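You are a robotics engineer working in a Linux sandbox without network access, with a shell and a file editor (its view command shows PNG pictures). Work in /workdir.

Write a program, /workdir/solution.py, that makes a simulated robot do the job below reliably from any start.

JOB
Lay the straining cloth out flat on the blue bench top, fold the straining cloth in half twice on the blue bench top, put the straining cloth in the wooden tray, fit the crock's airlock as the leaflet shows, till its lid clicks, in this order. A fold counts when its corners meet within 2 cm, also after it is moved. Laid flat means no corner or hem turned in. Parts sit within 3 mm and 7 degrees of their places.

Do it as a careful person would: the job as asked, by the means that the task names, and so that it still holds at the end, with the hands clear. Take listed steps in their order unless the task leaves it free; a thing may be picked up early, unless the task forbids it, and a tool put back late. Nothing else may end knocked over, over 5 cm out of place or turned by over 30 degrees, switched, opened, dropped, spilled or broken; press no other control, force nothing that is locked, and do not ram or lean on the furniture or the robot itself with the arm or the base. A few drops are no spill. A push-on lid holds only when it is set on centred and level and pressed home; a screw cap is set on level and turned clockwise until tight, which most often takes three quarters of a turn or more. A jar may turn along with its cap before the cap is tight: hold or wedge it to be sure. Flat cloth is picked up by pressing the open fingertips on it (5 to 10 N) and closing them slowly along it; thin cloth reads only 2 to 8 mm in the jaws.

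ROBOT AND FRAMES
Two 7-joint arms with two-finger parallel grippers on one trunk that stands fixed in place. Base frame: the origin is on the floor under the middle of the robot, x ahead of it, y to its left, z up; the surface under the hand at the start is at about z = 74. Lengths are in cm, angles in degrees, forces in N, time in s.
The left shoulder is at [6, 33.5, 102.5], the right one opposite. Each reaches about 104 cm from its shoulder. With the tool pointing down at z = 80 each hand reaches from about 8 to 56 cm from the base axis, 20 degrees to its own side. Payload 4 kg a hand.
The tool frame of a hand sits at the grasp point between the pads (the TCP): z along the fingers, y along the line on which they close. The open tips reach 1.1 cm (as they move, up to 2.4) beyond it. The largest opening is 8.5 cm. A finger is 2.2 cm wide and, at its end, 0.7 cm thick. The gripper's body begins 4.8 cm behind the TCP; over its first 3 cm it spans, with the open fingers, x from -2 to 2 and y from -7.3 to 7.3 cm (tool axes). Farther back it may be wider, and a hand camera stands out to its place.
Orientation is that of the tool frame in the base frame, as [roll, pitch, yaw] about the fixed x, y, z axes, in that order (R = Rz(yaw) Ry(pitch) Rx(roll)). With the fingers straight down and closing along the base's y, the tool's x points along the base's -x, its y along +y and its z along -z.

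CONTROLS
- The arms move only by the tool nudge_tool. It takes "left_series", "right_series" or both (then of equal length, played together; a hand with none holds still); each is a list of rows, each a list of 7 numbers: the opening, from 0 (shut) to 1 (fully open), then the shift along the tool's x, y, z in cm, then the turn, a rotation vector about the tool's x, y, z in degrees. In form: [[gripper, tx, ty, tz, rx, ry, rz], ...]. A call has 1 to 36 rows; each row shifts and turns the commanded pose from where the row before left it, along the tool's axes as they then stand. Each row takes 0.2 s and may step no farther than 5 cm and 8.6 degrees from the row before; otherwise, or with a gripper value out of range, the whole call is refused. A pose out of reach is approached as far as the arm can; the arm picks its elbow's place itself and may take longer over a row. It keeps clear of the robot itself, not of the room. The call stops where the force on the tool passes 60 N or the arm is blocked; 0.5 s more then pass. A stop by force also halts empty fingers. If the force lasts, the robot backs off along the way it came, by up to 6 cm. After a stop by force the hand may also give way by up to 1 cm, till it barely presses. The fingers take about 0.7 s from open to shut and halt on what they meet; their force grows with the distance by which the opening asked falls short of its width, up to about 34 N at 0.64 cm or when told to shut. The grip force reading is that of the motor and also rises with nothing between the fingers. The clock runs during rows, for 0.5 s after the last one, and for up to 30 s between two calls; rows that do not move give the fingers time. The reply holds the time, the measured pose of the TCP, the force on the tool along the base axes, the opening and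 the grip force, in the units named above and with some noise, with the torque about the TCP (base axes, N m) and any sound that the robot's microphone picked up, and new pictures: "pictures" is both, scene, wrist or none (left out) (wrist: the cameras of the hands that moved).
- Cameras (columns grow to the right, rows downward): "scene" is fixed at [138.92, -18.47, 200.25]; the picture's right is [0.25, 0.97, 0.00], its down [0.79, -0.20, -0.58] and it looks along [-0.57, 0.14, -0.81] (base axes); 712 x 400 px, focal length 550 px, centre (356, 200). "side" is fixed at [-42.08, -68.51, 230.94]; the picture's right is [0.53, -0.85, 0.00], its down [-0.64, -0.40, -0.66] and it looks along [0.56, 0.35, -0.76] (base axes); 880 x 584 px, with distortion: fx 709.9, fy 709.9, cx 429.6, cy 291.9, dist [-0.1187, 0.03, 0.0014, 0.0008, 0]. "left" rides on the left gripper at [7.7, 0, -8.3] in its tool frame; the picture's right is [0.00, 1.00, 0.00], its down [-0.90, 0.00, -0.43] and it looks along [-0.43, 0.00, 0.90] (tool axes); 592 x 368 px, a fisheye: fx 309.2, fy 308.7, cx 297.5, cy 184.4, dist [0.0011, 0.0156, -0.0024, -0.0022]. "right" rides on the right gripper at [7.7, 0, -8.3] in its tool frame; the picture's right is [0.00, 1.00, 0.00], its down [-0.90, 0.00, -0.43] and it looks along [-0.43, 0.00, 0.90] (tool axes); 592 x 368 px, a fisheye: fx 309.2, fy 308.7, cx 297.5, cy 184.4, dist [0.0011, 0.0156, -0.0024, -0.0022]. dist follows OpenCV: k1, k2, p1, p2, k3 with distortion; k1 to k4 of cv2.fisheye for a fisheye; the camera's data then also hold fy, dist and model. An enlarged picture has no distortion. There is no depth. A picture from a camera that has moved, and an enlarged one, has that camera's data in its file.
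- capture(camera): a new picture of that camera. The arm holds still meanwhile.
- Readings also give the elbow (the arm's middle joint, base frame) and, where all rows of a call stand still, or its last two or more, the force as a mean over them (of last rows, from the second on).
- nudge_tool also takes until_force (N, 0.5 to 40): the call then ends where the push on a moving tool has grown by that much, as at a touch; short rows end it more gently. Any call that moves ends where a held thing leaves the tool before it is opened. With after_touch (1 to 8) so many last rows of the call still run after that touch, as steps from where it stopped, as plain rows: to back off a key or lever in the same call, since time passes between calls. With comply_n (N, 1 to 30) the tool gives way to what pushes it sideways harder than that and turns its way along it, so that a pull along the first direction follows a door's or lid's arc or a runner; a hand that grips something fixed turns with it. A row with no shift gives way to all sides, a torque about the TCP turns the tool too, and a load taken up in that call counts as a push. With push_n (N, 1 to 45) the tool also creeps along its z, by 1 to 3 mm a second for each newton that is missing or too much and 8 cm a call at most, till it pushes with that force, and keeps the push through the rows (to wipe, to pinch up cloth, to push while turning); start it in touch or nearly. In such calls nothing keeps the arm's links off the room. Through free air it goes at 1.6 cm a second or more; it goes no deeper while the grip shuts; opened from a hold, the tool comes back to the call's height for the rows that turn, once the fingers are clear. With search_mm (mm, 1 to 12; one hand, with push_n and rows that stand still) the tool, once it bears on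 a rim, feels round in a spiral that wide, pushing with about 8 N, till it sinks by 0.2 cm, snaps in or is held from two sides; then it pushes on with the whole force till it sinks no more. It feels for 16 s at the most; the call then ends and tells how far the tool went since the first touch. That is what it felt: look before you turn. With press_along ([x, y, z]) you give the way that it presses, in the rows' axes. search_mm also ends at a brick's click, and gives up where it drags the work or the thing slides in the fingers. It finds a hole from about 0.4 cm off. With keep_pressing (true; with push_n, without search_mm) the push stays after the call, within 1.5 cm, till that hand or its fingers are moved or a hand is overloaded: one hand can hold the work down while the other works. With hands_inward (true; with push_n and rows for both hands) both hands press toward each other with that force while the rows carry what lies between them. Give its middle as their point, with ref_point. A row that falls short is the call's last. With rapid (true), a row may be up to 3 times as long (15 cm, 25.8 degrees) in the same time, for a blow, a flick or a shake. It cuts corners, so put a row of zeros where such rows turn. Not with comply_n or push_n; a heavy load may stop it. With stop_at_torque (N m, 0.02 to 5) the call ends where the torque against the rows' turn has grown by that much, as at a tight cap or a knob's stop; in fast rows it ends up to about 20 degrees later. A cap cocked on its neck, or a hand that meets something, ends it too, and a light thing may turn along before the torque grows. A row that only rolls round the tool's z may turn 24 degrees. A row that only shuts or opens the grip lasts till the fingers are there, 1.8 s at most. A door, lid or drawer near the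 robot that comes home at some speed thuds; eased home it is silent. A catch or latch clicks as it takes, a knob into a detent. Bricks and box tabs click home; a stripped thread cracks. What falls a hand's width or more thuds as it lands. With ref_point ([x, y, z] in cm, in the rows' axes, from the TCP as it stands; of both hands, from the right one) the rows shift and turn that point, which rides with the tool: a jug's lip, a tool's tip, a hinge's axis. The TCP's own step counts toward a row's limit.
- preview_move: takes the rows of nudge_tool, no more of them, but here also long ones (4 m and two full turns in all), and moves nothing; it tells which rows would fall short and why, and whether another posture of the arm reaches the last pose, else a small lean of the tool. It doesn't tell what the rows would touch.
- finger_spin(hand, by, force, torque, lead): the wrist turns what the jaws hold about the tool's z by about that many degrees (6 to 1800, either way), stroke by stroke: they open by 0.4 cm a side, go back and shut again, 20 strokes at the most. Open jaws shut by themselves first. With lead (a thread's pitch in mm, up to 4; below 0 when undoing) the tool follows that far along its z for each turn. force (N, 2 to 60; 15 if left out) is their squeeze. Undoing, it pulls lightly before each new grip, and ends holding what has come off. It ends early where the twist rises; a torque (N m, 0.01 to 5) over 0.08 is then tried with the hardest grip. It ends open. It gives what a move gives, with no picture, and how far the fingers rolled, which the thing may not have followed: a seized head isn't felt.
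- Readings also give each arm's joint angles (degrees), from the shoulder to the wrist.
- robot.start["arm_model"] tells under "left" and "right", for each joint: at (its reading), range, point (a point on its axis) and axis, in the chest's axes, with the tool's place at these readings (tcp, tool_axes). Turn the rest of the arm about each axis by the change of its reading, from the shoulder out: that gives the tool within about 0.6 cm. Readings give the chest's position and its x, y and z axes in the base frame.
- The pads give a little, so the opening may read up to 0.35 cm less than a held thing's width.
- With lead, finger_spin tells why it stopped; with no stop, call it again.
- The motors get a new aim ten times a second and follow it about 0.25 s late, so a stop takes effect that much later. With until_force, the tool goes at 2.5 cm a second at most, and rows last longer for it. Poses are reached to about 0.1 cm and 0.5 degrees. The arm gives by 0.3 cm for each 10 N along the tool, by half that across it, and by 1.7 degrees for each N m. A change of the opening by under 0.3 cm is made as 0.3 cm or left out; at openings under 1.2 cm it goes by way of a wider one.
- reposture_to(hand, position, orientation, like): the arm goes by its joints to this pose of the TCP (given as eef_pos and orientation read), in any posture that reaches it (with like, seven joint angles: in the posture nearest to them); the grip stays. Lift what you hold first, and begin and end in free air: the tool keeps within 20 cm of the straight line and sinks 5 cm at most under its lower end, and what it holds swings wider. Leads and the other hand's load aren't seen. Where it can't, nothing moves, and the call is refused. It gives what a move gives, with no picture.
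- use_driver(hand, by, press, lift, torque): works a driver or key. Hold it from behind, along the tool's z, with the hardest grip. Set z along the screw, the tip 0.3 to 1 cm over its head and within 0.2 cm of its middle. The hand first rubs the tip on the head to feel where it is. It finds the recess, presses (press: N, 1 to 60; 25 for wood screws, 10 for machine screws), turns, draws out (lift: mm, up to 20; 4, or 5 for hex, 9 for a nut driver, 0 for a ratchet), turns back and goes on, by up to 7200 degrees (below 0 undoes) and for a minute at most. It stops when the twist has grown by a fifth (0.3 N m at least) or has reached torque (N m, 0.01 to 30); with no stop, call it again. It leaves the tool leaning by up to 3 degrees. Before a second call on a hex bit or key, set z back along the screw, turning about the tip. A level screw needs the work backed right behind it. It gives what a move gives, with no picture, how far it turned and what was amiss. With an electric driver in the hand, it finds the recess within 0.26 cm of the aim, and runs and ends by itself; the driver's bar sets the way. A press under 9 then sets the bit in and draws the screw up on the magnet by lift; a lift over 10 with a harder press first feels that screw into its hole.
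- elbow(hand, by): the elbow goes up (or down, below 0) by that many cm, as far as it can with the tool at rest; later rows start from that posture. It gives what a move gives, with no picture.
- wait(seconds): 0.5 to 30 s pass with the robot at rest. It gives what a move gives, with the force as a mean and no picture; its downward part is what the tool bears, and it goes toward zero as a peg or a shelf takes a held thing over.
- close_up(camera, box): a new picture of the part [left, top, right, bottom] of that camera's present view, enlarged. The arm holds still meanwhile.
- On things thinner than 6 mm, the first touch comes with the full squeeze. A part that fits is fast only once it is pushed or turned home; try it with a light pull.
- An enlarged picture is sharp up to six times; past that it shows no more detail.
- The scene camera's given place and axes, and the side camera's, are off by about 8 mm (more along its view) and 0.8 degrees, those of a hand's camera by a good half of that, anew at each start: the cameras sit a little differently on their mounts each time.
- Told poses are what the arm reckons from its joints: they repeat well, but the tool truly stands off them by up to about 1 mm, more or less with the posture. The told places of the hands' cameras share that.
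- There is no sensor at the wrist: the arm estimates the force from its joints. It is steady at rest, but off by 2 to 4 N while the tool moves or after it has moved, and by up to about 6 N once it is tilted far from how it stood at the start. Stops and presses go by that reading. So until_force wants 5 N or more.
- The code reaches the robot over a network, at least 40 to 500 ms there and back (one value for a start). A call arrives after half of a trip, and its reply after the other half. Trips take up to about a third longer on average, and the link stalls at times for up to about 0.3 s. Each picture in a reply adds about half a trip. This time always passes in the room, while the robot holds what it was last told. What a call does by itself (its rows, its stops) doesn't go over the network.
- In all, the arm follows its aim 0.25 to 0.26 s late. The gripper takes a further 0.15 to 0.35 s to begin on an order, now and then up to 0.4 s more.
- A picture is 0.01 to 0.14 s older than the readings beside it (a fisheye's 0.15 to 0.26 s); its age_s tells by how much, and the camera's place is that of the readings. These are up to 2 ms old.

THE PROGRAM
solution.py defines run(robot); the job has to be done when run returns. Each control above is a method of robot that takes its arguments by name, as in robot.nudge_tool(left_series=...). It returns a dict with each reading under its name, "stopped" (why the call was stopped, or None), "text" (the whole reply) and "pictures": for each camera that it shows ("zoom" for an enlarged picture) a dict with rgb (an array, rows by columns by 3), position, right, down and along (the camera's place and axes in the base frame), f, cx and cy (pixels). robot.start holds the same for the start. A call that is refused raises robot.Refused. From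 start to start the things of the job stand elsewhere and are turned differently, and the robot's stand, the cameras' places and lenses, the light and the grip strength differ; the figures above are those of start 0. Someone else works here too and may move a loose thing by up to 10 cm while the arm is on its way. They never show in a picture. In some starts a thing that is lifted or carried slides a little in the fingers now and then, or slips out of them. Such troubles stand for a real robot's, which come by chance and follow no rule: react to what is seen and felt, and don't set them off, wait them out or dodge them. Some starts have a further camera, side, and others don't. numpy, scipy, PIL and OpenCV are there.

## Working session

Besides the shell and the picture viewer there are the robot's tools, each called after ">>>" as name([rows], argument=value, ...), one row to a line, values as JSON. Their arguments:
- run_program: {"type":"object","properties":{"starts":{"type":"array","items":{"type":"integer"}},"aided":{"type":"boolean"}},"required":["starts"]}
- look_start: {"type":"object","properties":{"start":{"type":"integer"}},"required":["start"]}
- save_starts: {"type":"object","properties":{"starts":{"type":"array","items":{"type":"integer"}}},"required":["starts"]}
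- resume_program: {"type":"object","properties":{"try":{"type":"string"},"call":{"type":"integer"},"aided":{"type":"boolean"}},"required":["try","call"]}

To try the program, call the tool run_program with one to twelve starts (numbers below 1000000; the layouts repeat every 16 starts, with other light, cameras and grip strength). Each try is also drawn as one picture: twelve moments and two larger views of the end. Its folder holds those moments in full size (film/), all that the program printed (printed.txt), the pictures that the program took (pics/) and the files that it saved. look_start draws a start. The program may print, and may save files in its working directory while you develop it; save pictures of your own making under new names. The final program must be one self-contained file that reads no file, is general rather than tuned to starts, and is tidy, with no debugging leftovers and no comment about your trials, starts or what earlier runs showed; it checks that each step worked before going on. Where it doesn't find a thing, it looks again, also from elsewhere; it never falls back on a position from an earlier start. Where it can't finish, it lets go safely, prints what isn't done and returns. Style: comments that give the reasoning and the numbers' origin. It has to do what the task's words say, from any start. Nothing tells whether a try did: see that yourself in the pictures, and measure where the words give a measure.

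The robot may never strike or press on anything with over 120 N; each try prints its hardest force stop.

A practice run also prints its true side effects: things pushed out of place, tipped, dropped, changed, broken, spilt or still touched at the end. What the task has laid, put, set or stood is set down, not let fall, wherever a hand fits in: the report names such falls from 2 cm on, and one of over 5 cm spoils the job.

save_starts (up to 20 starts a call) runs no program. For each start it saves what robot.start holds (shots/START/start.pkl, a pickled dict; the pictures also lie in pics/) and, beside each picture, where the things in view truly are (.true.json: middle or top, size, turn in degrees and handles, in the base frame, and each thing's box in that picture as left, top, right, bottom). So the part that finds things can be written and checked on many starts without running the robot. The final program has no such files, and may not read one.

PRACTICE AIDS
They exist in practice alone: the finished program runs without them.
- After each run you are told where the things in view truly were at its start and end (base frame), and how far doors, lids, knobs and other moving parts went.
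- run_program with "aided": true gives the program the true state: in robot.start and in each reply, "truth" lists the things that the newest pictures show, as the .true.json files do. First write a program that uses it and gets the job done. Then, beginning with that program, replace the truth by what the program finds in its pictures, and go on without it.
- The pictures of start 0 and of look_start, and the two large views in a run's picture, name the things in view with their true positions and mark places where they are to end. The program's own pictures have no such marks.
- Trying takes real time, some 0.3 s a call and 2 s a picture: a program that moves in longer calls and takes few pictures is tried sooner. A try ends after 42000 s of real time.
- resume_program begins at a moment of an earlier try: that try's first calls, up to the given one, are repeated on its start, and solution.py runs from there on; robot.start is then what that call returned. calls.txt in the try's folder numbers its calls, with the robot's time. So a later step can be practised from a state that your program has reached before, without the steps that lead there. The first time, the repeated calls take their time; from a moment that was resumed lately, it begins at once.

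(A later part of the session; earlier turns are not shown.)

```bash
cd /workdir && cat src/h_cloth.py
```

```text
# -------------------------------------------------------------------------------------- handling the cloth

# A pinch from above crumples what it takes, so it serves only to open the heap. For the rest the cloth is slid
# over the bench's edge and taken by its faces, the fingers pointing along that edge.
PINCH = 5.0                             # opening that gathers enough cloth to hold
BEFORE_EDGE = FINGER_HALF + 0.4         # from the bench's edge to the middle of the fingers
LOW_DIP = 22                            # of the fingers, beside the bench
HIGH_DIPS = 50, 58, 66                  # with the hand's body over it; the steeper, the more the corners curl
TOE = 7                                 # keeps the hand's body clear of the bench's edge
LAYER = 0.2                             # the cloth's thickness
MISS = 2.0                              # from the task
AJAR = 1.5                              # opening for pressing: shut fingertips would nip the top layer
SINK, SPLAY = 0.9, 0.2                  # how far arm and pads give under 12 N on leaning fingers: up, and inward
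THICKEST = 1.5                          # four layers in the jaws read under 1 cm
PULL = 2.5                              # takes out the ridge that shutting on an edge throws up
PATIENCE = 1300                         # s; laying flat takes 100 to 300 and the rest of the cloth 350
ROLLED = -162                           # the held edge turned over, as far as the last joint allows

Pinch = namedtuple('Pinch', 'cost xy azimuth way inward')

# A grip by the faces:
#   overhang  of the cloth over the bench's edge
#   bite      how far the fingertips reach in from the cloth's side
#   slack     how much each hand then gives in, since shutting draws the cloth taut
#   opening   of the fingers as they come in, and
#   height    over the bench at which they meet
#   lead      rows by which the left hand shuts first: squashing a bend, the right one drags a loose top layer
#   release   height at which the slack just lets the edge sag onto what is below; any lower, it buckles and creases
#             at the fingertips, and the corners stay curled
#   ahead     of the fingertips and
#   outside   them the corner then comes to lie: what was in the fingers, and what the sagging edge gives back
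Grip = namedtuple('Grip', 'overhang bite slack opening height lead release ahead outside')
SINGLE = Grip(2.0, 2.5, 0.4, 6.5, 0.2, 0, 1.4, 1.0, 2.9)    # most of a finger's width; more droops and creases
DOUBLE = Grip(2.6, 2.8, 0.5, 6.5, 0.3, 4, 1.9, 1.6, 4.1)    # for a layer that lies back a little
PACKET = Grip(2.8, 3.2, 0.5, 7.5, 0.5, 4, 3.0, 2.7, 5.0)    # deeper still, and wider, for the bend
BEND = 1.7                              # height of a fold's round bend


def face_approach(hand, xy, opening):
    """From above to beside the cloth. Tipping over far from the body leads the wrist round its limits."""
    x, y = xy
    s = SIDE[hand]
    return [dipped(hand, lambda dip: tip_at(tip, sideways(hand, dip, 0, toe), opening), dip) for tip, dip, toe in (
        ((58, y + 14 * s, 99), 48, 0), ((55, y + 4 * s, 96), 27, 0), ((max(46, x + 6), y + 4 * s, 93), LOW_DIP, 0),
        ((max(38, x + 2), y + 3.5 * s, TOP + 14), LOW_DIP, -2), ((x - 1.3, y + 3 * s, TOP + 8), LOW_DIP, -4),
        ((x - 1.3, y + 3 * s, TOP + 3), LOW_DIP, 2), ((x - 1, y + 3 * s, TOP - 0.4), LOW_DIP, TOE))]


def face_closing(hand, xy, grip):
    """In over the corner and shut. The hand gives way meanwhile, so the lower fingertip rises straight up."""
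    R, dip = sideways(hand, LOW_DIP, 0, TOE), math.radians(LOW_DIP)
    gaps = [grip.opening * k for k in (1, 0.8, 0.62, 0.45, 0.28, 0.14, 0)]

    def place(gap):
        inward = gap / 2 * math.sin(dip) + (TIP - tip_length(gap)) * math.cos(dip)
        return np.r_[xy + inward * unit(R[:2, 2]), TOP + grip.height - 0.09 * gap]

    # The fingers follow an order about a row later than the arm.
    shut, wait = [tip_at(place(was), R, gap) for was, gap in zip(gaps, gaps[1:] + [0])], [None] * grip.lead
    return [tip_at(place(gaps[0]), R, gaps[0], 4), *(shut + wait if hand == 'left' else wait + shut), Way(rows=2)]


def face_hold(hand, xy, height, dip, roll, toe=0):
    tip = np.r_[xy, TOP + height]
    return dipped(hand, lambda dip: above(xy, height, within_reach(hand, tip, sideways(hand, dip, roll, toe), AHEAD)),
                  dip)


def face_release(hand, way, gap=2.0):
    """Open, and draw the lower finger out from under the cloth."""
    return [Way(way.p + aside * SIDE[hand] * LEFT + up * UP, way.R, gap, rows)
            for aside, up, rows in ((0, 0, 5), (2.8, 0.7, 4), (3.4, 4, 1))]


def fold_ways(hand, start, end, last, dip):
    """Up a little inside the half circle, so the cloth is never taut, and the hand rolls over with the edge.

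    Down at 45 degrees: limp cloth hangs straight, and on any steeper way it would be laid down with a pleat.
    """
    arch = [(-0.9, 0.24), (-0.7, 0.56), (-0.35, 0.82), (0, 0.93), (0.35, 0.74), (0.66, 0.44), (0.87, 0.2), (1, 0)]
    return [face_hold(hand, start + (end - start) * (1 + along) / 2, max(last, height * distance(start, end) / 2),
                      np.interp(k, [0.4, 0.9], [LOW_DIP, dip]), max(ROLLED, -198 * k), TOE * (0.5 - 1.5 * k))
            for k, (along, height) in zip(np.arange(1, 9) / 8, arch)]


def pressing(hand, xy, height, R):
    return touching(xy, height, within_reach(hand, np.r_[xy, TOP + height], R), AJAR)


def draw_places(depth, last):
    """Drawing the cloth up over the bench's edge strokes it out. x from that edge and height of the grips, in two
    stages: hanging free and lowered in front of the bench, then drawn in until the tail lies 1 cm inside the edge.
    """
    return [(-3.2, 39), (-3.2, 14)], [(3, 4.5), (20, 4), (depth - 0.2, 4), (depth + 0.8, 2.5), (depth + 0.8, last)]


def pinch_choices(hand, cloth, target, closing, posts, turn=0.0):
    """Ways to pinch as near to target as both fingers land on cloth, if possible along closing; best first.

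    turn is how far the cloth will be turned afterward.
    """
    spots, choices = target + grid(7, 0.35), []
    for azimuth in range(-90, 91, 15):
        wide, along = heading(azimuth), heading(azimuth + 90)
        feet = np.array([s * (PINCH / 2 + 0.6) * along + k * wide for s in (1, 0, -1) for k in (-0.7, 0.7)])
        off = distance(spots, target) + 20 * (1 - cloth.plan.at(cloth.mask, spots[:, None] + feet).min(1))
        xy = spots[off.argmin()]
        for lean in (-15, 0, 15, 25, 35, 45):
            way = touching(xy, 0, downward(azimuth, lean), PINCH)
            cost = (off.min() + 2.5 * abs(wide @ closing) + 0.02 * abs(lean - 10) + 0.004 * abs(azimuth + turn)
                    + 3 * strain(hand, way) + np.interp(clearance(way, posts), [-5, 0.3, 1.5], [100, 2.4, 0]))
            choices.append(Pinch(cost, xy, azimuth, way, along * np.sign(along @ (cloth.centre - xy))))
    return sorted(choices, key=lambda choice: choice.cost)[:30]


def pinch_pair(cloth, targets, posts):
    """Cost and pinches of the best way to take hold at two targets, each a place and a direction of closing."""
    turn = wrap(90 - angle_of(targets[0][0] - targets[1][0]))
    lefts, rights = (pinch_choices(hand, cloth, *target, posts, turn) for hand, target in zip(HANDS, targets))
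    best, right_arms = (20, None), [arm_balls('right', right.way) for right in rights]      # dearer is out of reach
    for left in lefts:
        left_arm = arm_balls('left', left.way)
        for right, right_arm in zip(rights, right_arms):
            if left.cost + right.cost < best[0] and distance(left.xy, right.xy) > 10:       # room for both bodies
                room = arms_apart(left_arm, right_arm)
                cost = left.cost + right.cost + 2 * max(0, 4 - room)
                if room > 1.5 and cost < best[0]:
                    best = (cost, {'left': left, 'right': right})
    return best


class ClothWork:
    """Laying flat, folding and putting away, all done in one lane of the bench."""

    def __init__(self, site):
        self.site, self.arms, self.edge = site, site.arms, site.bench.edge
        self.lane = self.dip = None
        self.choose_lane(LENGTH, WIDTH)

    def choose_lane(self, depth, width):
        """y of the lane: as far left, for the left arm's reach, as leaves that hand room by the small things."""
        middle, posts = (self.site.bench.left + self.site.bench.right) / 2, posts_of(self.site.things)
        # The right half of the bench is free, and 6 cm more; that has to hold the cloth, or the tray once it is
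        # folded. Farther right, the other hand would meet the tray at the far end of a cloth that lies lengthwise.
        lanes = middle - np.arange(13 if width > 25 else 7, 21 if depth == LENGTH else 24)
        reach = depth if depth > 25 else 1.5 * depth + 10                   # the packet goes on into the tray

        def room(lane, dip):
            start = np.array([self.edge - BEFORE_EDGE, lane + width / 2 - SINGLE.bite + 1])
            draw = [face_hold('left', start + (reach + 2.2 - x, 0), SINGLE.release, dip, ROLLED, -TOE)
                    for x in (0, 3.5, 7, 12, 18, 24)]
            ways = face_approach('left', start, SINGLE.opening) + draw
            if depth > 25:
                ways += fold_ways('left', start - (PULL, 0), start + (depth - 1.2 - PULL, 0), SINGLE.release, dip)
            ways += [way for held in (draw[0], draw[1], ways[-1]) for way in face_release('left', held)]
            return min(1.3, min(clearance(way, posts) for way in ways))

        _, self.lane, self.dip = max((room(lane, dip) - 0.07 * dip, lane, dip) for lane in lanes for dip in HIGH_DIPS)

    def both(self, ways, hands=HANDS):
        return {hand: ways(hand) for hand in hands}

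    def down(self, hands):
        return unit(np.mean([-self.arms.R[hand][2] for hand in hands], 0)).tolist()

    def holders(self):
        return [hand for hand in HANDS if self.arms.opening[hand] == 0 and self.arms.gap(hand) > 0.05]

    def check_hold(self):
        if len(self.holders()) < 2:
            raise Trouble('a hand does not hold the cloth')

    def width(self):
        return distance(self.arms.tip('left'), self.arms.tip('right'))

    # ---- sliding

    def slide(self, spots, pivot, target, turn):
        """Press the cloth at two spots, and move it so that pivot goes to target."""
        arms = self.arms

        def pose(hand, k, height, dip, outward=0.0):
            spot = spots[hand] + outward * SIDE[hand] * unit(spots['left'] - spots['right'])
            # The pads twist the cloth under them, so it turns a thirtieth more than the line between them.
            xy = pivot + (target - pivot) * k + spun(spot - pivot, turn * k * 0.965)
            return pressing(hand, xy, height, turned(UP, turn * (k - 0.5)) @ sideways(hand, dip))

        dip = max((80, 70, 60),
                  key=lambda dip: min(4, arms_apart(*(arm_balls(hand, pose(hand, 1, 0, dip)) for hand in HANDS))))
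        arms.go(self.both(lambda hand: [arms.raised(hand, 95)] + [pose(hand, 0, z, dip) for z in (20, 3)]))
        # push_n would creep along the leaning fingers and push up a ridge between them. So the hands are sent
        # straight down, far enough for 12 N: with much less, the lower layers lag behind.
        pressed = [self.both(lambda hand: pose(hand, k, -SINK, dip, SPLAY))
                   for k in np.linspace(0, 1, int(abs(turn) / 5) + 2)]
        arms.play(self.both(lambda hand: [pose(hand, 0, 0.6, dip), pressed[0][hand]._replace(rows=3)]), 1.1)
        stopped = arms.play(self.both(lambda hand: [ways[hand] for ways in pressed[1:]] + [Way()]), 1.5)
        apart = unit(arms.p['left'] - arms.p['right'])      # only once the fingers are well over any bend
        arms.play(self.both(lambda hand: [arms.shifted(hand, 2 * UP), arms.shifted(hand, 5 * UP),
                                          arms.shifted(hand, 8 * UP + 2 * SIDE[hand] * apart)]))
        self.site.cloth_y += target[1] - pivot[1]
        peek('slid')  #DEV
        if stopped:
            raise Trouble('sliding the cloth was stopped')

    def quarter_turn(self, outline, see):
        """Turn the folded cloth to the left.

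        Each hand presses near the side that goes ahead, so nothing buckles. On the small packet the hands would
        cross that way, but it is stiff enough to be pressed by its other diagonal.
        """
        middle, (depth, width) = outline.corners.mean(0), outline.size
        self.choose_lane(width, depth)
        spot = spun((5 - depth / 2, width / 2 - 5) if width > 25 else (5, 5), outline.angle)
        self.slide(self.both(lambda hand: middle + SIDE[hand] * spot), middle,
                   np.array([self.edge + 3 + width / 2, self.lane]), 90 - outline.angle)
        return see(outline.size[::-1])

    def slide_near_side(self, outline, x):
        """Bring the near side to x, square and into the lane, each hand leading with the side that goes ahead."""
        left, right = outline.corners[:2]
        near, angle = (left + right) / 2, angle_of(left - right) - 90 if outline.size[1] > 23 else outline.angle
        spots = {}
        for hand, corner, gap in zip(HANDS, outline.corners, outline.gaps[::-1]):
            along = 6.5 if corner[0] > x - 0.9 else max(6.5, outline.size[0] - gap - 6.5)
            spots[hand] = corner + spun((along, -4.5 * SIDE[hand]), angle)
        self.slide(spots, near, np.array([x, np.clip(near[1], self.lane - 2, self.lane)]), -angle)

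    def see(self, size):
        """The outline of the cloth, which has to be a rectangle of this size."""
        cloth = self.site.see_cloth()
        outline = cloth.outline([size])
        note(cloth, outline)  #DEV
        if outline.spill > 3 or outline.gaps[2:].max() > 3:
            raise Trouble('the cloth has lost its shape')
        outline.corners[:2, 1] = cloth.front(size[0]).corners[:2, 1]        # a ridge may have drawn them together
        return outline

    def see_front(self, size):
        cloth = self.site.see_cloth()
        note(cloth, cloth.front(size[0]))  #DEV
        return cloth.front(size[0])

    def at_edge(self, outline, overhang, see):
        """Slide the cloth so that it overhangs. Returns the outline there.

        What overhangs droops out of sight, so the amount has to come from the slide, which is good to 3 mm, and
        that has to begin with the near side wholly on the bench.
        """
        self.choose_lane(*outline.size)
        for _ in range(6):
            x = outline.corners[:2, 0]
            on_bench = x.min() > self.edge + 0.3
            self.slide_near_side(outline, self.edge - overhang if on_bench else x.mean() + 4.5)
            outline = see(outline.size)
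            over = self.edge - outline.corners[:2, 0]
            if on_bench and over.min() > -0.1 and over.max() < overhang + 1.3:
                return outline
        raise Trouble("the cloth would not slide to the bench's edge")
< truncated lines 259-346 >
...nd, 98), high(hand), pose(hand, 10)], empty))
        for attempt in range(3):
            arms.play(self.both(lambda hand: [pose(hand, 2.5, attempt)], empty), 3)
            arms.play(self.both(lambda hand: [pose(hand, 0.45, attempt)], empty), 1.1)
            arms.play(self.both(stroke, empty), push_n=7 + attempt, press_along=self.down(empty))
            arms.play(self.both(lambda hand: [arms.shifted(hand, 0.25 * UP)], empty))
            arms.squeeze(empty)
            empty = [hand for hand in empty if arms.gap(hand) < 0.18]       # two layers read 0.24 or more
            if not empty:
                return
            arms.play(self.both(lambda hand: [Way(gap=3), arms.shifted(hand, 2 * UP, PINCH)], empty))
        self.let_go(pinches)
        raise Trouble('the pinch took no cloth')

    def let_go(self, hands):
        """Open outward, so that the inner finger doesn't push the cloth, and rise."""
        arms = self.arms
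        arms.play(self.both(lambda hand: [arms.shifted(hand, 1.7 * SIDE[hand] * LEFT + z * UP, 3.4, rows)
                                          for z, rows in ((0, 3), (0, 1), (2, 2), (6, 1))], hands))

    def carried(self, hand, x, height, width, azimuth=0.0):
        xy = np.array([self.edge + x, self.lane + SIDE[hand] * width / 2])
        R = sideways(hand, 80, -SIDE[hand] * azimuth)
        return above(xy, height, within_reach(hand, np.r_[xy, TOP + height], R))

    def lay_down(self):
        """Lift whatever is held clear, and lay it down along the lane. This also gives a heap a new shape.

        With the tray in the lane, one hand lays it down sideways, between the tray and the bench's edge.
        """
        arms, before_tray = self.arms, self.site.tray.centre[1] > self.lane - 15
        hands = self.holders()[-1 if before_tray else -2:]
        idle = [hand for hand in HANDS if hand not in hands]
        if idle:
            arms.play(self.both(lambda hand: [Way(gap=3.4), arms.shifted(hand, 4 * SIDE[hand] * LEFT + 3 * UP)], idle))
        if hands == ['left']:
            arms.make_room(self.lane - 34)
        elif idle:
            arms.rest(idle)
        if hands:
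            width = min(self.width(), 24) if len(hands) == 2 else 8
            x = min(10, np.mean([arms.tip(hand)[0] for hand in hands]) - self.edge)
            down = ([(10, 46, -16), (10, 24, -12), (10, 3, 24)] if before_tray
                    else [(8, 46, width), (16, 20, width), (26, 3, width)])
            for stage in ([(x, 46, width)], down):
                arms.play(self.both(lambda hand: [self.carried(hand, *place) for place in stage], hands), 3)
            self.let_go(hands)
            self.site.cloth_y = self.lane
            arms.rest()

    # ---- laying flat

    def pinch_pass(self, pinches):
        """Pinch with both hands, stretch the cloth between them and draw it over the edge."""
        arms = self.arms
        self.choose_lane(LENGTH, WIDTH)
        self.pinch(pinches)
        left, right = (pinches[hand].xy for hand in HANDS)
        width, x = np.clip(self.width(), 10, 24), (left[0] + right[0]) / 2 - self.edge
        turn = wrap(90 - angle_of(left - right))

        def pose(hand, x, height):
            untwisted = pinches[hand].azimuth + turn        # more than a quarter turn from there rolls the side in
            return self.carried(hand, x, height, width, np.clip(0, untwisted - 90, untwisted + 90))

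        arms.go(self.both(lambda hand: [arms.shifted(hand, 5 * UP), pose(hand, x / 2 + 5, 24), pose(hand, 10, 39)]),
                4, 0.8)
        self.check_hold()
        apart = LEFT * (33 - width) / 2
        arms.play(self.both(lambda hand: [arms.shifted(hand, SIDE[hand] * apart)]), 0.5, until_force=6)
        width = self.width() - 0.8
        arms.squeeze(HANDS)
        self.check_hold()
        peek('taut')  #DEV
        for stage, step in zip(draw_places(LENGTH, 0.4), (3.5, 2.5)):
            arms.go(self.both(lambda hand: [pose(hand, *place) for place in stage]), step, 1)
            self.check_hold()
        self.let_go(HANDS)
        self.site.cloth_y = self.lane

    def draw_by_faces(self, tips, lane, hang, draw):
        """Lift what is held by its faces, hang it in front of the bench and draw it in, as draw_places tells."""
        arms, half = self.arms, (tips['left'][1] - tips['right'][1]) / 2

        def pose(hand, x, height, dip, roll):
            y = np.interp(height, [22, 39], [lane, max(lane, -20)])         # high up, the right wrist needs that
            return face_hold(hand, np.array([self.edge + x, y + half * SIDE[hand]]), height, dip, roll, -TOE)

        lift = [(0, 7, LOW_DIP, -20), (1, 14, 24, -45), (2, 22, 26, -70), (-1, 31, 28, -90)]
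        arms.go_warily(self.both(lambda hand: [pose(hand, *place) for place in lift if place[1] <= hang[0][1]]), 2.5)
        self.check_hold()
        arms.go_warily(self.both(lambda hand: [pose(hand, *place, 30, -90) for place in hang]), 3.5)
        self.check_hold()
        peek('hung')  #DEV
        arms.go(self.both(lambda hand: [pose(hand, *place, self.dip, ROLLED) for place in draw]), 2.5, 1)
        self.check_hold()

    def face_pass(self, front):
        """Take the near corners by their faces and draw the cloth over the edge."""
        tips = self.take_corners(front, SINGLE._replace(slack=0.2), self.see_front)[1]
        self.draw_by_faces(tips, self.lane, *draw_places(front.size[0], SINGLE.release))
        self.let_go_of_faces()

    def reshuffle(self, cloth):
        """Lift the cloth by the point that sticks out most, which is likely to be a corner."""
        target = cloth.rim[distance(cloth.rim, cloth.centre).argmax()]
        self.arms.rest()
        self.pinch({'right': pinch_choices('right', cloth, target, unit(target - cloth.centre), self.site.posts())[0]})
        self.arms.play({'right': [self.arms.shifted('right', 5 * UP)]})
        self.lay_down()

    def best_side(self, cloth, outline, tried):
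        """The side that is most nearly all there, and pinches at its ends. The far one was held last: least likely."""
        posts, options = self.site.posts(), []
        if outline is None:                             # too crumpled to show its shape, but stripes mark the hems
            ends = cloth.hem_ends()
            if ends:
                options.append((*pinch_pair(cloth, [(end, across(run)) for end, run in ends], posts), 'hem'))
        else:
            for side, ends in {'near': [0, 1], 'right': [1, 2], 'left': [3, 0], 'far': [3, 2]}.items():
                cost, pinches = pinch_pair(cloth, [(outline.tips[k], unit(outline.corners[k] - cloth.centre))
                                                   for k in ends], posts)
                missing = distance(*outline.corners[ends]) - distance(*outline.tips[ends])
                cost = missing + 0.2 * outline.gaps[ends].sum() + cost / 3 + 3 * tried.count(side) + 4 * (side == 'far')
                options.append((cost, pinches, side))
        print('SIDES', [(side, round(float(cost), 1)) for cost, _, side in options])  #DEV
        _, pinches, side = min((option for option in options if option[1]), key=lambda option: option[0],
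                               default=(0, None, None))
        return side, pinches

    def lay_flat(self):
        """Returns the outline once all four corners show and every side has its length.

        A pass straightens the side that hangs down, but not one beside it that is turned in. Pinches keep turning
        sides in, so the faces are taken whenever the near side is straight, even if that holds such a flap fast:
        the next pass, by another side, then lets it hang.
        """
        best, moves, since = 0, [], 0                   # since counts the moves when the cloth last got more open
        while self.arms.last['time'] < PATIENCE:
            cloth = self.site.see_cloth()
            outline = cloth.outline(WHOLE) if cloth.open >= 0.45 else None
            note(cloth, outline)  #DEV
            if cloth.open > best + 0.03:
                best, since = cloth.open, len(moves)
            # Clean corners read within 0.5 cm of the rectangle's, turned ones 1.2 or more. Between lie those
            # that keep a curl, and these have to do once stroking hasn't taken it out.
            allowed = min(1.1, 0.8 + 0.1 * moves.count('stroke'))
            spread = outline and outline.spill < 2 and max(np.tile(outline.size[::-1], 2) - sides_of(outline)) < 1.3
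            if spread and outline.gaps.max() <= allowed:
                return outline
            front = cloth.front(outline.size[0]) if cloth.open > 0.55 else None
            print('FRONT', front and (front.angle, front.size, front.gaps), moves)  #DEV
            repeats = 3 if front and front.size[1] > outline.size[1] - 2 else 1
            try:
                if len(moves) - since > (6 if outline else 2):
                    best = 0
                    moves.append('lift')
                    self.reshuffle(cloth)
                elif spread and outline.gaps.max() < 2.2 and moves[-1:] == ['faces']:
                    moves.append('stroke')
                    for k in np.flatnonzero(outline.gaps > allowed):
                        self.turn_back(outline, k)
                elif (front and front.gaps[:2].max() < 1.7 and front.size[1] > 23
                      and moves[-repeats:] != ['faces'] * repeats):
                    moves.append('faces')
                    self.face_pass(front)
                else:
                    side, pinches = self.best_side(cloth, outline, moves[since:])
                    moves.append(side)
                    if pinches:
                        self.pinch_pass(pinches)
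                    else:
                        self.reshuffle(cloth)
            except Trouble as trouble:
                print('Laying the cloth flat:', trouble)
                self.lay_down()
        raise Trouble('the cloth would not lie flat')

    # ---- folding and putting away

    def fold(self, outline, grip):
        """Fold the near side onto the far one. Returns the new outline."""
        arms, second = self.arms, grip is DOUBLE
        outline, tips = self.take_corners(outline, grip, self.see)
        tips = self.both(lambda hand: tips[hand] - (PULL, 0))
        far, forward = dict(zip(HANDS, outline.corners[:1:-1] - (PULL, 0))), heading(outline.angle)

        def ways(hand):
            corner, ahead, outside, last = far[hand], grip.ahead, grip.outside * SIDE[hand], grip.release
            if second and hand == 'right':              # the corners meet on the left; here a bend lands on a bend
                corner, ahead, outside = far['left'], ahead + 1.5, grip.outside + distance(*tips.values())
                last = BEND + 1
            return fold_ways(hand, tips[hand], corner - ahead * forward - outside * across(forward), last, self.dip)

        arms.go(self.both(lambda hand: [face_hold(hand, tips[hand], 0.6, LOW_DIP, 0, TOE / 2)]), 0.7, 1)
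        peek('pulled')  #DEV
        arms.go_warily(self.both(lambda hand: ways(hand)[:4]), 2.5)
        self.check_hold()
        arms.go(self.both(lambda hand: ways(hand)[4:6]), 2, 0.7)
        # The far corners have moved with the pull. From here each hand's camera sees its own.
        counting = ['left'] if second else HANDS
        for hand in counting:
            far[hand] = corner_near(self.site.eyes.whole(hand), far[hand], -forward, -SIDE[hand] * across(forward))
            print('FAR', hand, far[hand], 'was', outline.corners[3 - HANDS.index(hand)], _cloth())  #DEV
        arms.go(self.both(lambda hand: ways(hand)[6:]), 1.5, 0.4)
        self.check_hold()
        self.let_go_of_faces(bend=second)
        folded = self.see(outline.size * (0.5, 1))
        # Corners that miss each other by d make the whole wider by d, or deeper by half of it; the bend takes 1 cm.
        # One that goes too far also shows as such.
        misses = sides_of(folded) * (1, 2, 1, 2) + (0, 1, 0, 1) - np.tile(outline.size[::-1], 2)
        if second:                                      # carrying the packet spreads a miss on the right to the left
            misses = [sides_of(folded)[2] - sides_of(outline)[2], misses[1], misses[3]]
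        beyond = [distance(corner, far[hand]) for hand, corner in zip(counting, folded.corners[:1:-1])]
        print('MISSES', np.array(misses), np.array(beyond))  #DEV
        curled = not second and folded.gaps.max() > 1.2                     # as when laying flat
        if curled or max(misses) > MISS or max(beyond) > MISS + 0.6:        # the lower layer gets dragged on a little
            raise Trouble('the corners of the fold do not meet')
        return folded

    def fold_twice(self, outline):
        return self.fold(self.quarter_turn(self.fold(outline, SINGLE), self.see), DOUBLE)

    def put_in_tray(self, packet):
        """Turn the packet so that the left hand can hold its four corners together, and draw it in over the wall."""
        site, size = self.site, packet.size[::-1]
        behind = self.edge - PACKET.overhang + size[0] + 2.5 + TRAY_SIDE / 2
        tips = self.take_corners(self.quarter_turn(packet, self.see_front), PACKET, self.see_front,
                                 lambda: site.move_tray((behind, self.lane), 0))[1]
        (x, y), wall = site.tray.centre - (self.edge, 0), TRAY_TOP - TOP
        end = x + size[0] / 2 - PACKET.ahead
        self.draw_by_faces(tips, y - 0.5, [(-3.2, 22), (-3.2, 13)],
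                           [(3, wall + 2), (x - 7, wall + 2), (end - 3, PACKET.release), (end, PACKET.release)])
        self.let_go_of_faces(bend=True)
        self.pat(self.check_in_tray(size, MISS).corners[3] - 1.6)
        self.check_in_tray(size, MISS / 2 + 0.1)        # a miss makes it longer by half, as after folding

    def pat(self, xy):
        """The upper corners keep the slope that they had in the fingers. Pressing lays them down."""
        arms, R = self.arms, sideways('left', 80)
        arms.rest(['right'])
        arms.go({'left': [pressing('left', xy, height, R) for height in (20, 5)]})
        arms.play({'left': [pressing('left', xy, 1.5, R)]}, 1.1)
        arms.play({'left': [Way(rows=10)]}, push_n=8, press_along=self.down(['left']))
        peek('pinned')  #DEV
        arms.play({'left': [arms.shifted('left', 1.5 * UP), arms.shifted('left', 10 * UP)]})
        peek('patted')  #DEV

    def check_in_tray(self, size, allowed):
        """The packet's outline. If it is larger than it should be by more than allowed, it goes back on the bench."""
        cloth = self.site.see_cloth_in_tray()
        outline = cloth and cloth.outline([size])
        note(cloth, outline)  #DEV
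        if (not outline or outline.gaps.max() > MISS + 0.5
                or max(outline.spill, *(sides_of(outline) - np.tile(size[::-1], 2))) > allowed):
            if cloth:
                self.reshuffle(cloth)
            raise Trouble('the cloth does not lie folded in the tray')
        return outline
```

```bash
cd /workdir && sed -n 255,350p src/h_cloth.py; cat src/j_run.py
```

```text
            over = self.edge - outline.corners[:2, 0]
            if on_bench and over.min() > -0.1 and over.max() < overhang + 1.3:
                return outline
        raise Trouble("the cloth would not slide to the bench's edge")

    def turn_back(self, outline, k):
        """A pinch can leave a corner creased over. One hand holds the cloth down and the other strokes it back."""
        arms, corner = self.arms, outline.corners[k]
        hand, other = HANDS if k in (0, 3) else HANDS[::-1]
        inward = unit(outline.corners[k - 1] - corner) + unit(outline.corners[k - 3] - corner)

        def pose(hand, inside, height):
            return pressing(hand, corner + inside * inward, height, sideways(hand, 70))

        arms.go({each: [arms.raised(each, 95), pose(each, inside, 20), pose(each, inside, 3)]
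                 for each, inside in ((hand, 3.3), (other, 15))})
        arms.play({other: [pose(other, 15, 0.7)]}, 1.1)
        arms.play({other: [Way(rows=8)]}, push_n=7, press_along=self.down([other]), keep_pressing=True)
        peek('pinned')  #DEV
        arms.play({hand: [pose(hand, 3.3, LAYER + 0.15), pose(hand, -0.5, LAYER), pose(hand, -1, 3)]}, 0.7)
        arms.play(self.both(lambda each: [arms.shifted(each, 1.5 * UP), arms.shifted(each, 7 * UP)]))

    # ---- taking hold and letting go

    def take_corners(self, outline, grip, see, meanwhile=None):
        """Take the near corners by their faces. Returns the outline at that time and where the fingertips belong."""
        arms = self.arms
        for _ in range(3):
            outline = self.at_edge(outline, grip.overhang, see)
            if meanwhile:
                meanwhile()
            tips = {hand: np.array([self.edge - BEFORE_EDGE, corner[1] - grip.bite * SIDE[hand]])
                    for hand, corner in zip(HANDS, outline.corners)}
            approach = self.both(lambda hand: face_approach(hand, tips[hand], grip.opening))
            arms.go(self.both(lambda hand: [arms.raised(hand, 98), approach[hand][0]]), 4.8, 1.5)
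            arms.lift_elbow('right', 25)
            arms.lift_elbow('left', 8)
            arms.go_warily(self.both(lambda hand: approach[hand][1:5]), 4.5)
            arms.go(self.both(lambda hand: approach[hand][5:]), 4.5, 0.35)
            wrists('beside')  #DEV
            stopped = arms.play(self.both(lambda hand: face_closing(hand, tips[hand], grip)), 1.5)
            if not stopped:
                arms.squeeze(HANDS)
            wrists('faced'); peek('faced')  #DEV
            if not stopped and max(map(arms.gap, HANDS)) > THICKEST:
                self.edge -= 0.3                        # they have shut on the bench, so it is nearer than it seemed
            elif not stopped and len(self.holders()) == 2:
                ridge = max(0, sides_of(outline)[2] - sides_of(outline)[0])
                return outline, self.both(lambda hand: tips[hand] + (0, (ridge / 2 - grip.slack) * SIDE[hand]))
            print('The fingers missed a corner.')
            arms.play(self.both(lambda hand: [Way(gap=grip.opening)] + approach[hand][::-1]), 3)
            outline = see(outline.size)
        raise Trouble('the corners could not be taken')

    def let_go_of_faces(self, bend=False):
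        """Where the right hand holds a bend, that springs open and clings: it goes first, while the left holds on."""
        arms = self.arms
        held = self.both(lambda hand: Way(arms.p[hand], arms.R[hand]))
        peek('down')  #DEV
        if bend:
            arms.play({'right': face_release('right', held['right'], 2 * BEND)})
            peek('half')  #DEV
        arms.play(self.both(lambda hand: face_release(hand, held[hand]), ['left'] if bend else HANDS))
        peek('free')  #DEV
        self.site.cloth_y = (arms.tip('left')[1] + arms.tip('right')[1]) / 2

        def clear(hand):
            tip = arms.tip(hand) + 10 * UP + 2 * SIDE[hand] * LEFT
            return [eased(hand, tip_at(tip, within_reach(hand, tip, held[hand].R)))]

        arms.play(self.both(clear))
        arms.rest()

    def pinch(self, pinches):
        """Press with 7 N and shut slowly, the inner finger staying put, so that only the rim is drawn in."""
        arms = self.arms

        def pose(hand, height, attempt=0):
            return touching(pinches[hand].xy + 0.7 * attempt * pinches[hand].inward, height, pinches[hand].way.R, PINCH)

        def high(hand):
            xy = pinches[hand].xy
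            return above(xy, 22, within_reach(hand, np.r_[xy, TOP + 22], pinches[hand].way.R), PINCH)

        def stroke(hand):
            inward, fingers = np.r_[pinches[hand].inward, 0], arms.R[hand][:, 2]
            return [Way(rows=4)] + [
                arms.shifted(hand, inward * (PINCH - gap) / 2 - fingers * (tip_length(gap) - tip_length(PINCH)), gap)
                for gap in np.linspace(PINCH, 0, 9)[1:]] + [Way(rows=2)]

        empty = list(pinches)
        arms.go(self.both(lambda hand: [arms.raised(hand, 98), high(hand), pose(hand, 10)], empty))
        for attempt in range(3):
            arms.play(self.both(lambda hand: [pose(hand, 2.5, attempt)], empty), 3)
            arms.play(self.both(lambda hand: [pose(hand, 0.45, attempt)], empty), 1.1)
            arms.play(self.both(stroke, empty), push_n=7 + attempt, press_along=self.down(empty))
# -------------------------------------------------------------------------------------------------- the job

CLOTH_STEPS = ['lay the cloth flat', 'fold it twice', 'put it in the tray']
AIRLOCK_STEPS = {name: 'fit the ' + name for name in PARTS}


def put_cloth_away(site, to_do):
    """The tray stands where the cloth has to be spread, so it waits in the back corner and is then put back."""
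    home, work = site.tray, ClothWork(site)
    corner = (site.bench.edge + 55, site.bench.right + 12.8)
    print('lane', work.lane, 'bench', site.bench, site.tray, site.things)  #DEV
    try:
        while site.arms.last['time'] < PATIENCE:
            try:
                to_do.update(CLOTH_STEPS)
                site.move_tray(corner, 0, site.heap.rim)
                flat = work.lay_flat()
                to_do.discard(CLOTH_STEPS[0])
                packet = work.fold_twice(flat)
                to_do.discard(CLOTH_STEPS[1])
                work.put_in_tray(packet)
                to_do.discard(CLOTH_STEPS[2])
                return
            except Trouble as trouble:
                print('Trouble with the cloth after %d s: %s.' % (site.arms.last['time'], trouble))
                work.lay_down()
        raise Trouble('no go at the cloth succeeded')
    finally:
        site.move_tray(home.centre, home.angle)


def run(robot):
    site, steps = Site(robot), CLOTH_STEPS + list(AIRLOCK_STEPS.values())
    to_do = set(steps)
    try:
        site.survey()
        put_cloth_away(site, to_do)
        site.arms.rest()
        site.arms.make_room(site.bench.right + 12)
        airlock = Airlock(site)
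        for name, step in AIRLOCK_STEPS.items():
            airlock.fit(name)
            to_do.discard(step)
        print('Done.')
    except (Trouble, robot.Refused) as trouble:
        print('Stopped: %s. Not done: %s.' % (trouble, ', '.join(step for step in steps if step in to_do)))
    site.arms.play({hand: [site.arms.raised(hand, 104), Arms.REST[hand]] for hand in HANDS})
```

```bash
cd /workdir && cat src/b_arms.py src/g_site.py
```

```text
# -------------------------------------------------------------------------------------------------- motion

class Arms:
    """Turns waypoints in the base frame into the rows of nudge_tool, and keeps track of what was commanded."""

    # Above the crock and out of the other hand's way.
    REST = {hand: Way(np.array([49.0, 31 * SIDE[hand], 102]), downward(), OPEN) for hand in HANDS}

    def __init__(self, robot):
        self.robot, self.last = robot, robot.start
        self.opening = {hand: min(OPEN, self.gap(hand)) for hand in HANDS}
        self.p, self.R, self.turn = {}, {}, {}
        for hand in HANDS:
            self.aim_from(hand, *self.pose(hand)[:2], roll=self.joints(hand)[6])

    def pose(self, hand):
        R = Rot.from_euler('xyz', self.last[hand + '_orientation'], degrees=True).as_matrix()
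        return Way(np.array(self.last[hand + '_eef_pos'], float), R, self.gap(hand))

    def joints(self, hand):
        return np.array(self.last[hand + '_joint angles'], float)

    def gap(self, hand):
        return self.last[hand + '_finger_gap']

    def tip(self, hand):
        return self.p[hand] + TIP * self.R[hand][:, 2]

    def aim_from(self, hand, p, R, roll=None):
        """Take p and R as the commanded pose, with the roll that is nearest to the one so far."""
        turn = swing_and_roll(hand, R)
        roll = self.turn[hand][3] if roll is None else roll
        turn[3] = roll + wrap(turn[3] - roll)
        self.p[hand], self.R[hand], self.turn[hand] = p, R, turn

    def shifted(self, hand, by, gap=None, rows=1):
        return Way(self.p[hand] + by, None, gap, rows)

    def raised(self, hand, z):
        rise = z - self.p[hand][2]
        return Way(eased(hand, Way(self.p[hand] + rise * UP, self.R[hand])).p) if rise > 0 else None

    def rows_to(self, ways, step):
        """Rows that take each hand straight to its waypoint, all hands arriving together."""
        ends, count = {}, 1
        for hand, way in ways.items():
            p = self.p[hand] if way.p is None else way.p
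            turn = self.turn[hand] if way.R is None else swing_and_roll(hand, way.R)
            tenths = [from_swing_and_roll(hand, each) for each in np.linspace(self.turn[hand], turn, 11)]
            angle = 10 * max(map(angle_between, tenths, tenths[1:]))        # a row may turn 8.6 degrees
            count = max(count, way.rows, math.ceil(distance(p, self.p[hand]) / step), math.ceil(angle / 8.3))
            ends[hand] = (p, turn)
        rows = {hand: [] for hand in ways}
        for hand, (p, turn) in ends.items():
            if ways[hand].gap is not None:
                self.opening[hand] = float(np.clip(ways[hand].gap, 0, OPEN))
            for each in np.linspace(self.turn[hand], turn, count + 1)[1:]:
                R = from_swing_and_roll(hand, each)
                rotation = Rot.from_matrix(self.R[hand].T @ R).as_rotvec(degrees=True)
                row = np.r_[self.opening[hand] / OPEN, self.R[hand].T @ (p - self.p[hand]) / count, rotation]
                rows[hand].append(row.tolist())
                self.R[hand] = R
            self.p[hand], self.turn[hand] = p, turn
        return rows

    def play(self, plan, step=4.8, **options):
        """Play a list of waypoints for each hand. Returns why the move ended early, if it did."""
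        rows = {hand: [] for hand in plan}
        for ways in zip(*plan.values()):
            if any(ways):
                for hand, more in self.rows_to({hand: way or Way() for hand, way in zip(plan, ways)}, step).items():
                    rows[hand] += more
        count = len(next(iter(rows.values())))
        if not count:
            return None
        size = math.ceil(count / math.ceil(count / 36))
        for first in range(0, count, size):
            series = {hand + '_series': rows[hand][first:first + size] for hand in plan}
            self.last = self.robot.nudge_tool(**series, **options)
            stopped = self.last['stopped'] or ('out of reach' if 'out of reach' in self.last['text'] else None)
            if stopped:
                break
        if stopped or 'push_n' in options:
            for hand in plan:
                p, R = self.pose(hand)[:2]
                # Along the tool the arm gives 0.3 cm for 10 N, and the pads a little more.
                give = 0.04 * (R[:, 2] @ self.last[hand + '_contact_force']) if 'push_n' in options else 0.0
                steady = angle_between(R, self.R[hand]) < 3
                self.aim_from(hand, p - give * R[:, 2], self.R[hand] if steady else R,
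                              roll=None if steady else self.joints(hand)[6] - 40)
        return stopped

    def go(self, plan, step=4.8, within=0.6):
        """A move through free air, checked against the readings and corrected. Two degrees count as 1 cm."""
        stopped = self.play(plan, step)
        aims = {hand: Way(self.p[hand], self.R[hand]) for hand in plan}
        for attempt in range(4):
            if stopped:
                raise Trouble('a move was stopped: ' + stopped[:80])
            errors = {hand: max(distance(self.pose(hand).p, aim.p), (angle_between(self.pose(hand).R, aim.R) - 1) / 2)
                      for hand, aim in aims.items()}
            off = [hand for hand in plan if errors[hand] > within]
            if not off:
                return
            if attempt == 3 or attempt and max(errors.values()) > 3:
                break
            if attempt:                                 # the first time, the arm may just be late
                for hand in off:
                    self.aim_from(hand, *self.pose(hand)[:2])
            stopped = self.play({hand: [aims[hand]] for hand in off}, min(step, 3))
        for hand in off:
            self.aim_from(hand, *self.pose(hand)[:2])
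        if max(errors.values()) > 1.5:
            raise Trouble('the %s hand did not get where it should' % off[0])

    def lift_elbow(self, hand, beyond):
        """Elbows drift down and out, toward the wall, as the hands turn. The third joint tells how far."""
        if abs(self.joints(hand)[2]) > beyond:
            try:
                self.last = self.robot.elbow(hand=hand, by=30)
            except self.robot.Refused:
                pass

    def go_warily(self, plan, step=4.8):
        """Where the left arm reaches across, a sinking elbow flips its wrist, so it is lifted at every waypoint."""
        for ways in zip(*plan.values()):
            self.go({hand: [way._replace(rows=5)] for hand, way in zip(plan, ways)}, step, 1.5)
            self.lift_elbow('left', 20)

    def flipped(self, hand):
        """Whether shoulder or wrist have gone over into a posture with less room."""
        q = self.joints(hand)
        return q[1] < 0 or q[5] < 0 or abs(q[2]) > 70

    def rest(self, hands=HANDS):
        """Up and back to the resting place, with the elbow up and the wrist bent down."""
        def way_home(hand):                             # a flipped arm would swing its elbow out on the way
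            return [self.raised(hand, 98), None if self.flipped(hand) else self.REST[hand]]

        if self.play({hand: way_home(hand) for hand in hands}):
            for hand in hands:
                self.play({hand: way_home(hand)})
        for hand in hands:
            rest = self.REST[hand]
            if self.flipped(hand) or distance(self.pose(hand).p, rest.p) > 3:
                orientation = Rot.from_matrix(rest.R).as_euler('xyz', degrees=True).tolist()
                self.last = self.robot.reposture_to(hand=hand, position=rest.p.tolist(), orientation=orientation,
                                                    like=[0, 20, 0, 85, 0, 75, 0])
                self.aim_from(hand, *self.pose(hand)[:2], roll=0)
            self.lift_elbow(hand, 35)

    def make_room(self, y):
        """The right hand waits as far out as y, since the left one will work near its resting place."""
        x, _, z = self.REST['right'].p
        self.play({'right': [self.raised('right', 98), eased('right', Way(np.array([x, y, z]), downward(), OPEN))]})

    def squeeze(self, hands):
        """On thin cloth the fingers often halt with a weak grip; easing them and shutting again gives the full one."""
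        for _ in range(3):
            weak = [hand for hand in hands if self.last[hand + '_gripper_force'] < 18]
            if weak:
                self.play({hand: [Way(gap=max(0.33, self.gap(hand) + 0.08), rows=3), Way(gap=0, rows=3)]
                           for hand in weak})


# ------------------------------------------------------------------------------------------------ the bench

class Site:
    """The bench and what stands on it, as last seen."""

    def __init__(self, robot):
        self.arms = Arms(robot)
        self.eyes = Eyes(self.arms)
        self.bench = self.tray = self.heap = self.cloth_y = None
        self.things, self.tilts = {}, []

    def survey(self):
        """Find everything with both cameras, from further places if the first two don't show it all."""
        eyes = self.eyes
        for count, (x, y, turn) in enumerate([(52, 21, 90), (56, 21, 0), (66, 36, 0), (50, 36, 0), (66, 16, 0)]):
            eyes.aim({hand: eyes.viewpoint(hand, (x, y * SIDE[hand], 122), -turn * SIDE[hand]) for hand in HANDS})
            for hand in HANDS:
                eyes.whole(hand)
            if count == 0:
                continue
            left, right = (eyes.calibrate(hand) for hand in HANDS)
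            self.bench = bench = find_bench(left)
            if bench:
                self.tray = next(filter(None, (find_tray(picture, bench) for picture in right[::-1])), None)
                self.things = {}
                self.heap = self.cloth_in(right[-1], (bench.left + bench.right) / 2) or self.heap
            if bench and self.tray and self.heap:
                self.cloth_y = self.heap.centre[1]
                self.things = find_things(left, bench, [(*xy, 1.5, TOP + 4) for xy in self.heap.rim[::20]])
                if len(self.things) == len(LOOKS):
                    break
        if 'crock' not in self.things:
            raise Trouble('bench, tray, cloth and crock are not all to be seen')
        self.measure_edge()

    def measure_edge(self):
        """The fingers will work 3 mm from the bench's edge, so it is measured from close by."""
        for y in self.cloth_y + np.array([-16, -28, -4]):
            edge = self.bench.edge
            self.eyes.aim({'right': self.eyes.viewpoint('right', (edge + 8, y, TOP + 25), lean=10)})
            picture = self.eyes.enlarged('right', (edge, y, TOP), 10)
            edge = edge_near(picture, edge, y + np.arange(-8, 8.1, 0.5), 2.5)
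            if edge is not None:
                self.bench = self.bench._replace(edge=edge)
                return
        raise Trouble("the bench's edge is not to be seen")

    def posts(self):
        return posts_of(self.things) + tray_posts(self.tray)

    def cloth_in(self, picture, y, z=TOP + 0.1):
        """The cloth on the bench around y, if the picture shows it."""
        edge, right, left = self.bench
        plan = Plan(picture, (edge + 21, y), 27, z)
        posts = posts_of(self.things)
        if self.tray:
            posts += tray_posts(self.tray) + [(*self.tray.centre, TRAY_SIDE / 2, TRAY_TOP)]
        xs, ys = np.moveaxis(plan.points, -1, 0)
        leaflet = (xs > edge + LEAFLET - 1) & (ys > (left + right) / 2 + 6)
        overhang = (xs > edge - 4.5) & (plan.light > 0)     # the floor and the robot's stand are darker than the top
        mask = cloth_mask(plan, ((xs > edge) | overhang) & (ys > right + 0.3) & ~leaflet & ~plan.hidden_by(posts))
        return None if mask is None else Cloth(plan, mask)

    def see_cloth(self):
        """The cloth from above, with the camera turned and set off so that its fingers are out of the way."""
        edge, right, left = self.bench
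        places = [self.cloth_y, right + 63, right + 35]
        while places:
            y = places.pop(0)
            self.eyes.aim({'left': Arms.REST['left'],
                           'right': self.eyes.viewpoint('right', (edge + 19, y - 12, TOP + 52), 90)})
            picture = self.eyes.enlarged('right', (edge + 21, y, TOP), 27)
            cloth = self.cloth_in(picture, y)
            if cloth is None:
                continue
            if abs(cloth.rim[:, 1] - y).max() > 26 and abs(cloth.centre[1] - y) > 3 and places:
                places[0] = cloth.centre[1]             # it runs out of the picture
                continue
            # From this height the camera's tilt is worth 3 mm; the bench's edge in the same picture takes it out.
            # The tilt stays the same, so the median of all pictures guards against a shadow taken for that edge.
            covered = cloth.plan.points[cloth.mask & (cloth.plan.points[..., 0] < edge + 2), 1]
            free = [line for line in y + np.arange(-26, 26, 0.5) if not (abs(covered - line) < 1.5).any()]
            seen = edge_near(picture, edge, free, 1.2) if len(free) > 8 else None
            if seen is not None:
                self.tilts.append(edge - seen)
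            picture.position[0] += np.median(self.tilts or [0])
            self.cloth_y = cloth.centre[1]
            return self.cloth_in(picture, y, TOP + (0.1 if cloth.open > 0.45 else 0.6)) or cloth
        raise Trouble('the cloth is not to be seen on the bench')

    def see_things(self, skip, gap=OPEN):
        """Find the crock and the small things anew, from two sides."""
        edge, _, left = self.bench
        pictures = []
        for x, y in ((18, -44), (24, -22)):
            self.eyes.aim({'left': self.eyes.viewpoint('left', (edge + x, left + y, 122))._replace(gap=gap)})
            pictures.append(self.eyes.whole('left'))
        things = find_things(pictures, self.bench, skip=skip)
        if 'crock' not in things:
            raise Trouble('the crock is not to be seen')
        self.things = things

    def see_tray(self):
        """Find the tray anew, first where it should be. Returns the picture."""
        edge, right, _ = self.bench
        for x, y in (self.tray.centre, (edge + 42, right + 25), (edge + 28, right + 45)):
            self.eyes.aim({'left': Arms.REST['left'], 'right': self.eyes.viewpoint('right', (x - 9, y, 122))})
            picture = self.eyes.whole('right')
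            tray = find_tray(picture, self.bench)
            if tray:
                self.tray = tray
                return picture
        raise Trouble('the tray is not to be seen')

    def see_cloth_in_tray(self):
        self.see_tray()
        centre, angle, _ = self.tray
        plan = Plan(self.eyes.enlarged('right', np.r_[centre, TRAY_FLOOR], 16), centre, 16, TRAY_FLOOR + 0.6)
        mask = cloth_mask(plan, abs(spun(plan.points - centre, -angle)).max(2) < TRAY_SIDE / 2)
        return None if mask is None else Cloth(plan, mask)

    def move_tray(self, centre, angle, avoid=None):
        """Slide the tray by its left wall, taking hold away from the points to avoid. Returns a picture of it."""
        arms = self.arms
        for _ in range(4):
            picture = self.see_tray()
            tray = self.tray
            if distance(tray.centre, centre) < 2.5 and abs(tray.angle - angle) < 8:
                return picture

            def wall(along, centre=tray.centre, angle=tray.angle):
                return centre + spun((along, (tray.size[1] - TRAY_WALL) / 2), angle)

            along = -6 if avoid is None else max((-6, -9, -3, 0),
                                                 key=lambda along: min(3.5, distance(avoid, wall(along)).min()))
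            start, end = wall(along), wall(along, centre, angle)
            lean = min(range(0, 41, 2), key=lambda lean: sum(strain('right', above(xy, 1.6, downward(turn, lean)))
                                                             for xy, turn in ((start, tray.angle), (end, angle))))
            R = downward(tray.angle, lean)
            arms.go({'right': [eased('right', above(start, 20, R, 3.4)), above(start, 5, R, 3.4)]})
            if not arms.play({'right': [above(start, 1.6, R, 3.4)]}, 0.5, until_force=10):
                arms.play({'right': [Way(gap=0), Way()]})
            if abs(arms.gap('right') - TRAY_WALL) < 0.5:
                ways = [above(wall(along, tray.centre + (centre - tray.centre) * k, turn), 1.75, downward(turn, lean))
                        for k, turn in zip(np.linspace(0, 1, 5), np.linspace(tray.angle, angle, 5))]
                if not arms.play({'right': ways + [above(end, 1.6, ways[-1].R)]}, 2.2):
                    self.tray = tray._replace(centre=np.array(centre), angle=angle)
            arms.play({'right': [Way(gap=3.0), Way(), arms.raised('right', TOP + 10)]}, 3)
        raise Trouble('the tray could not be moved')
```

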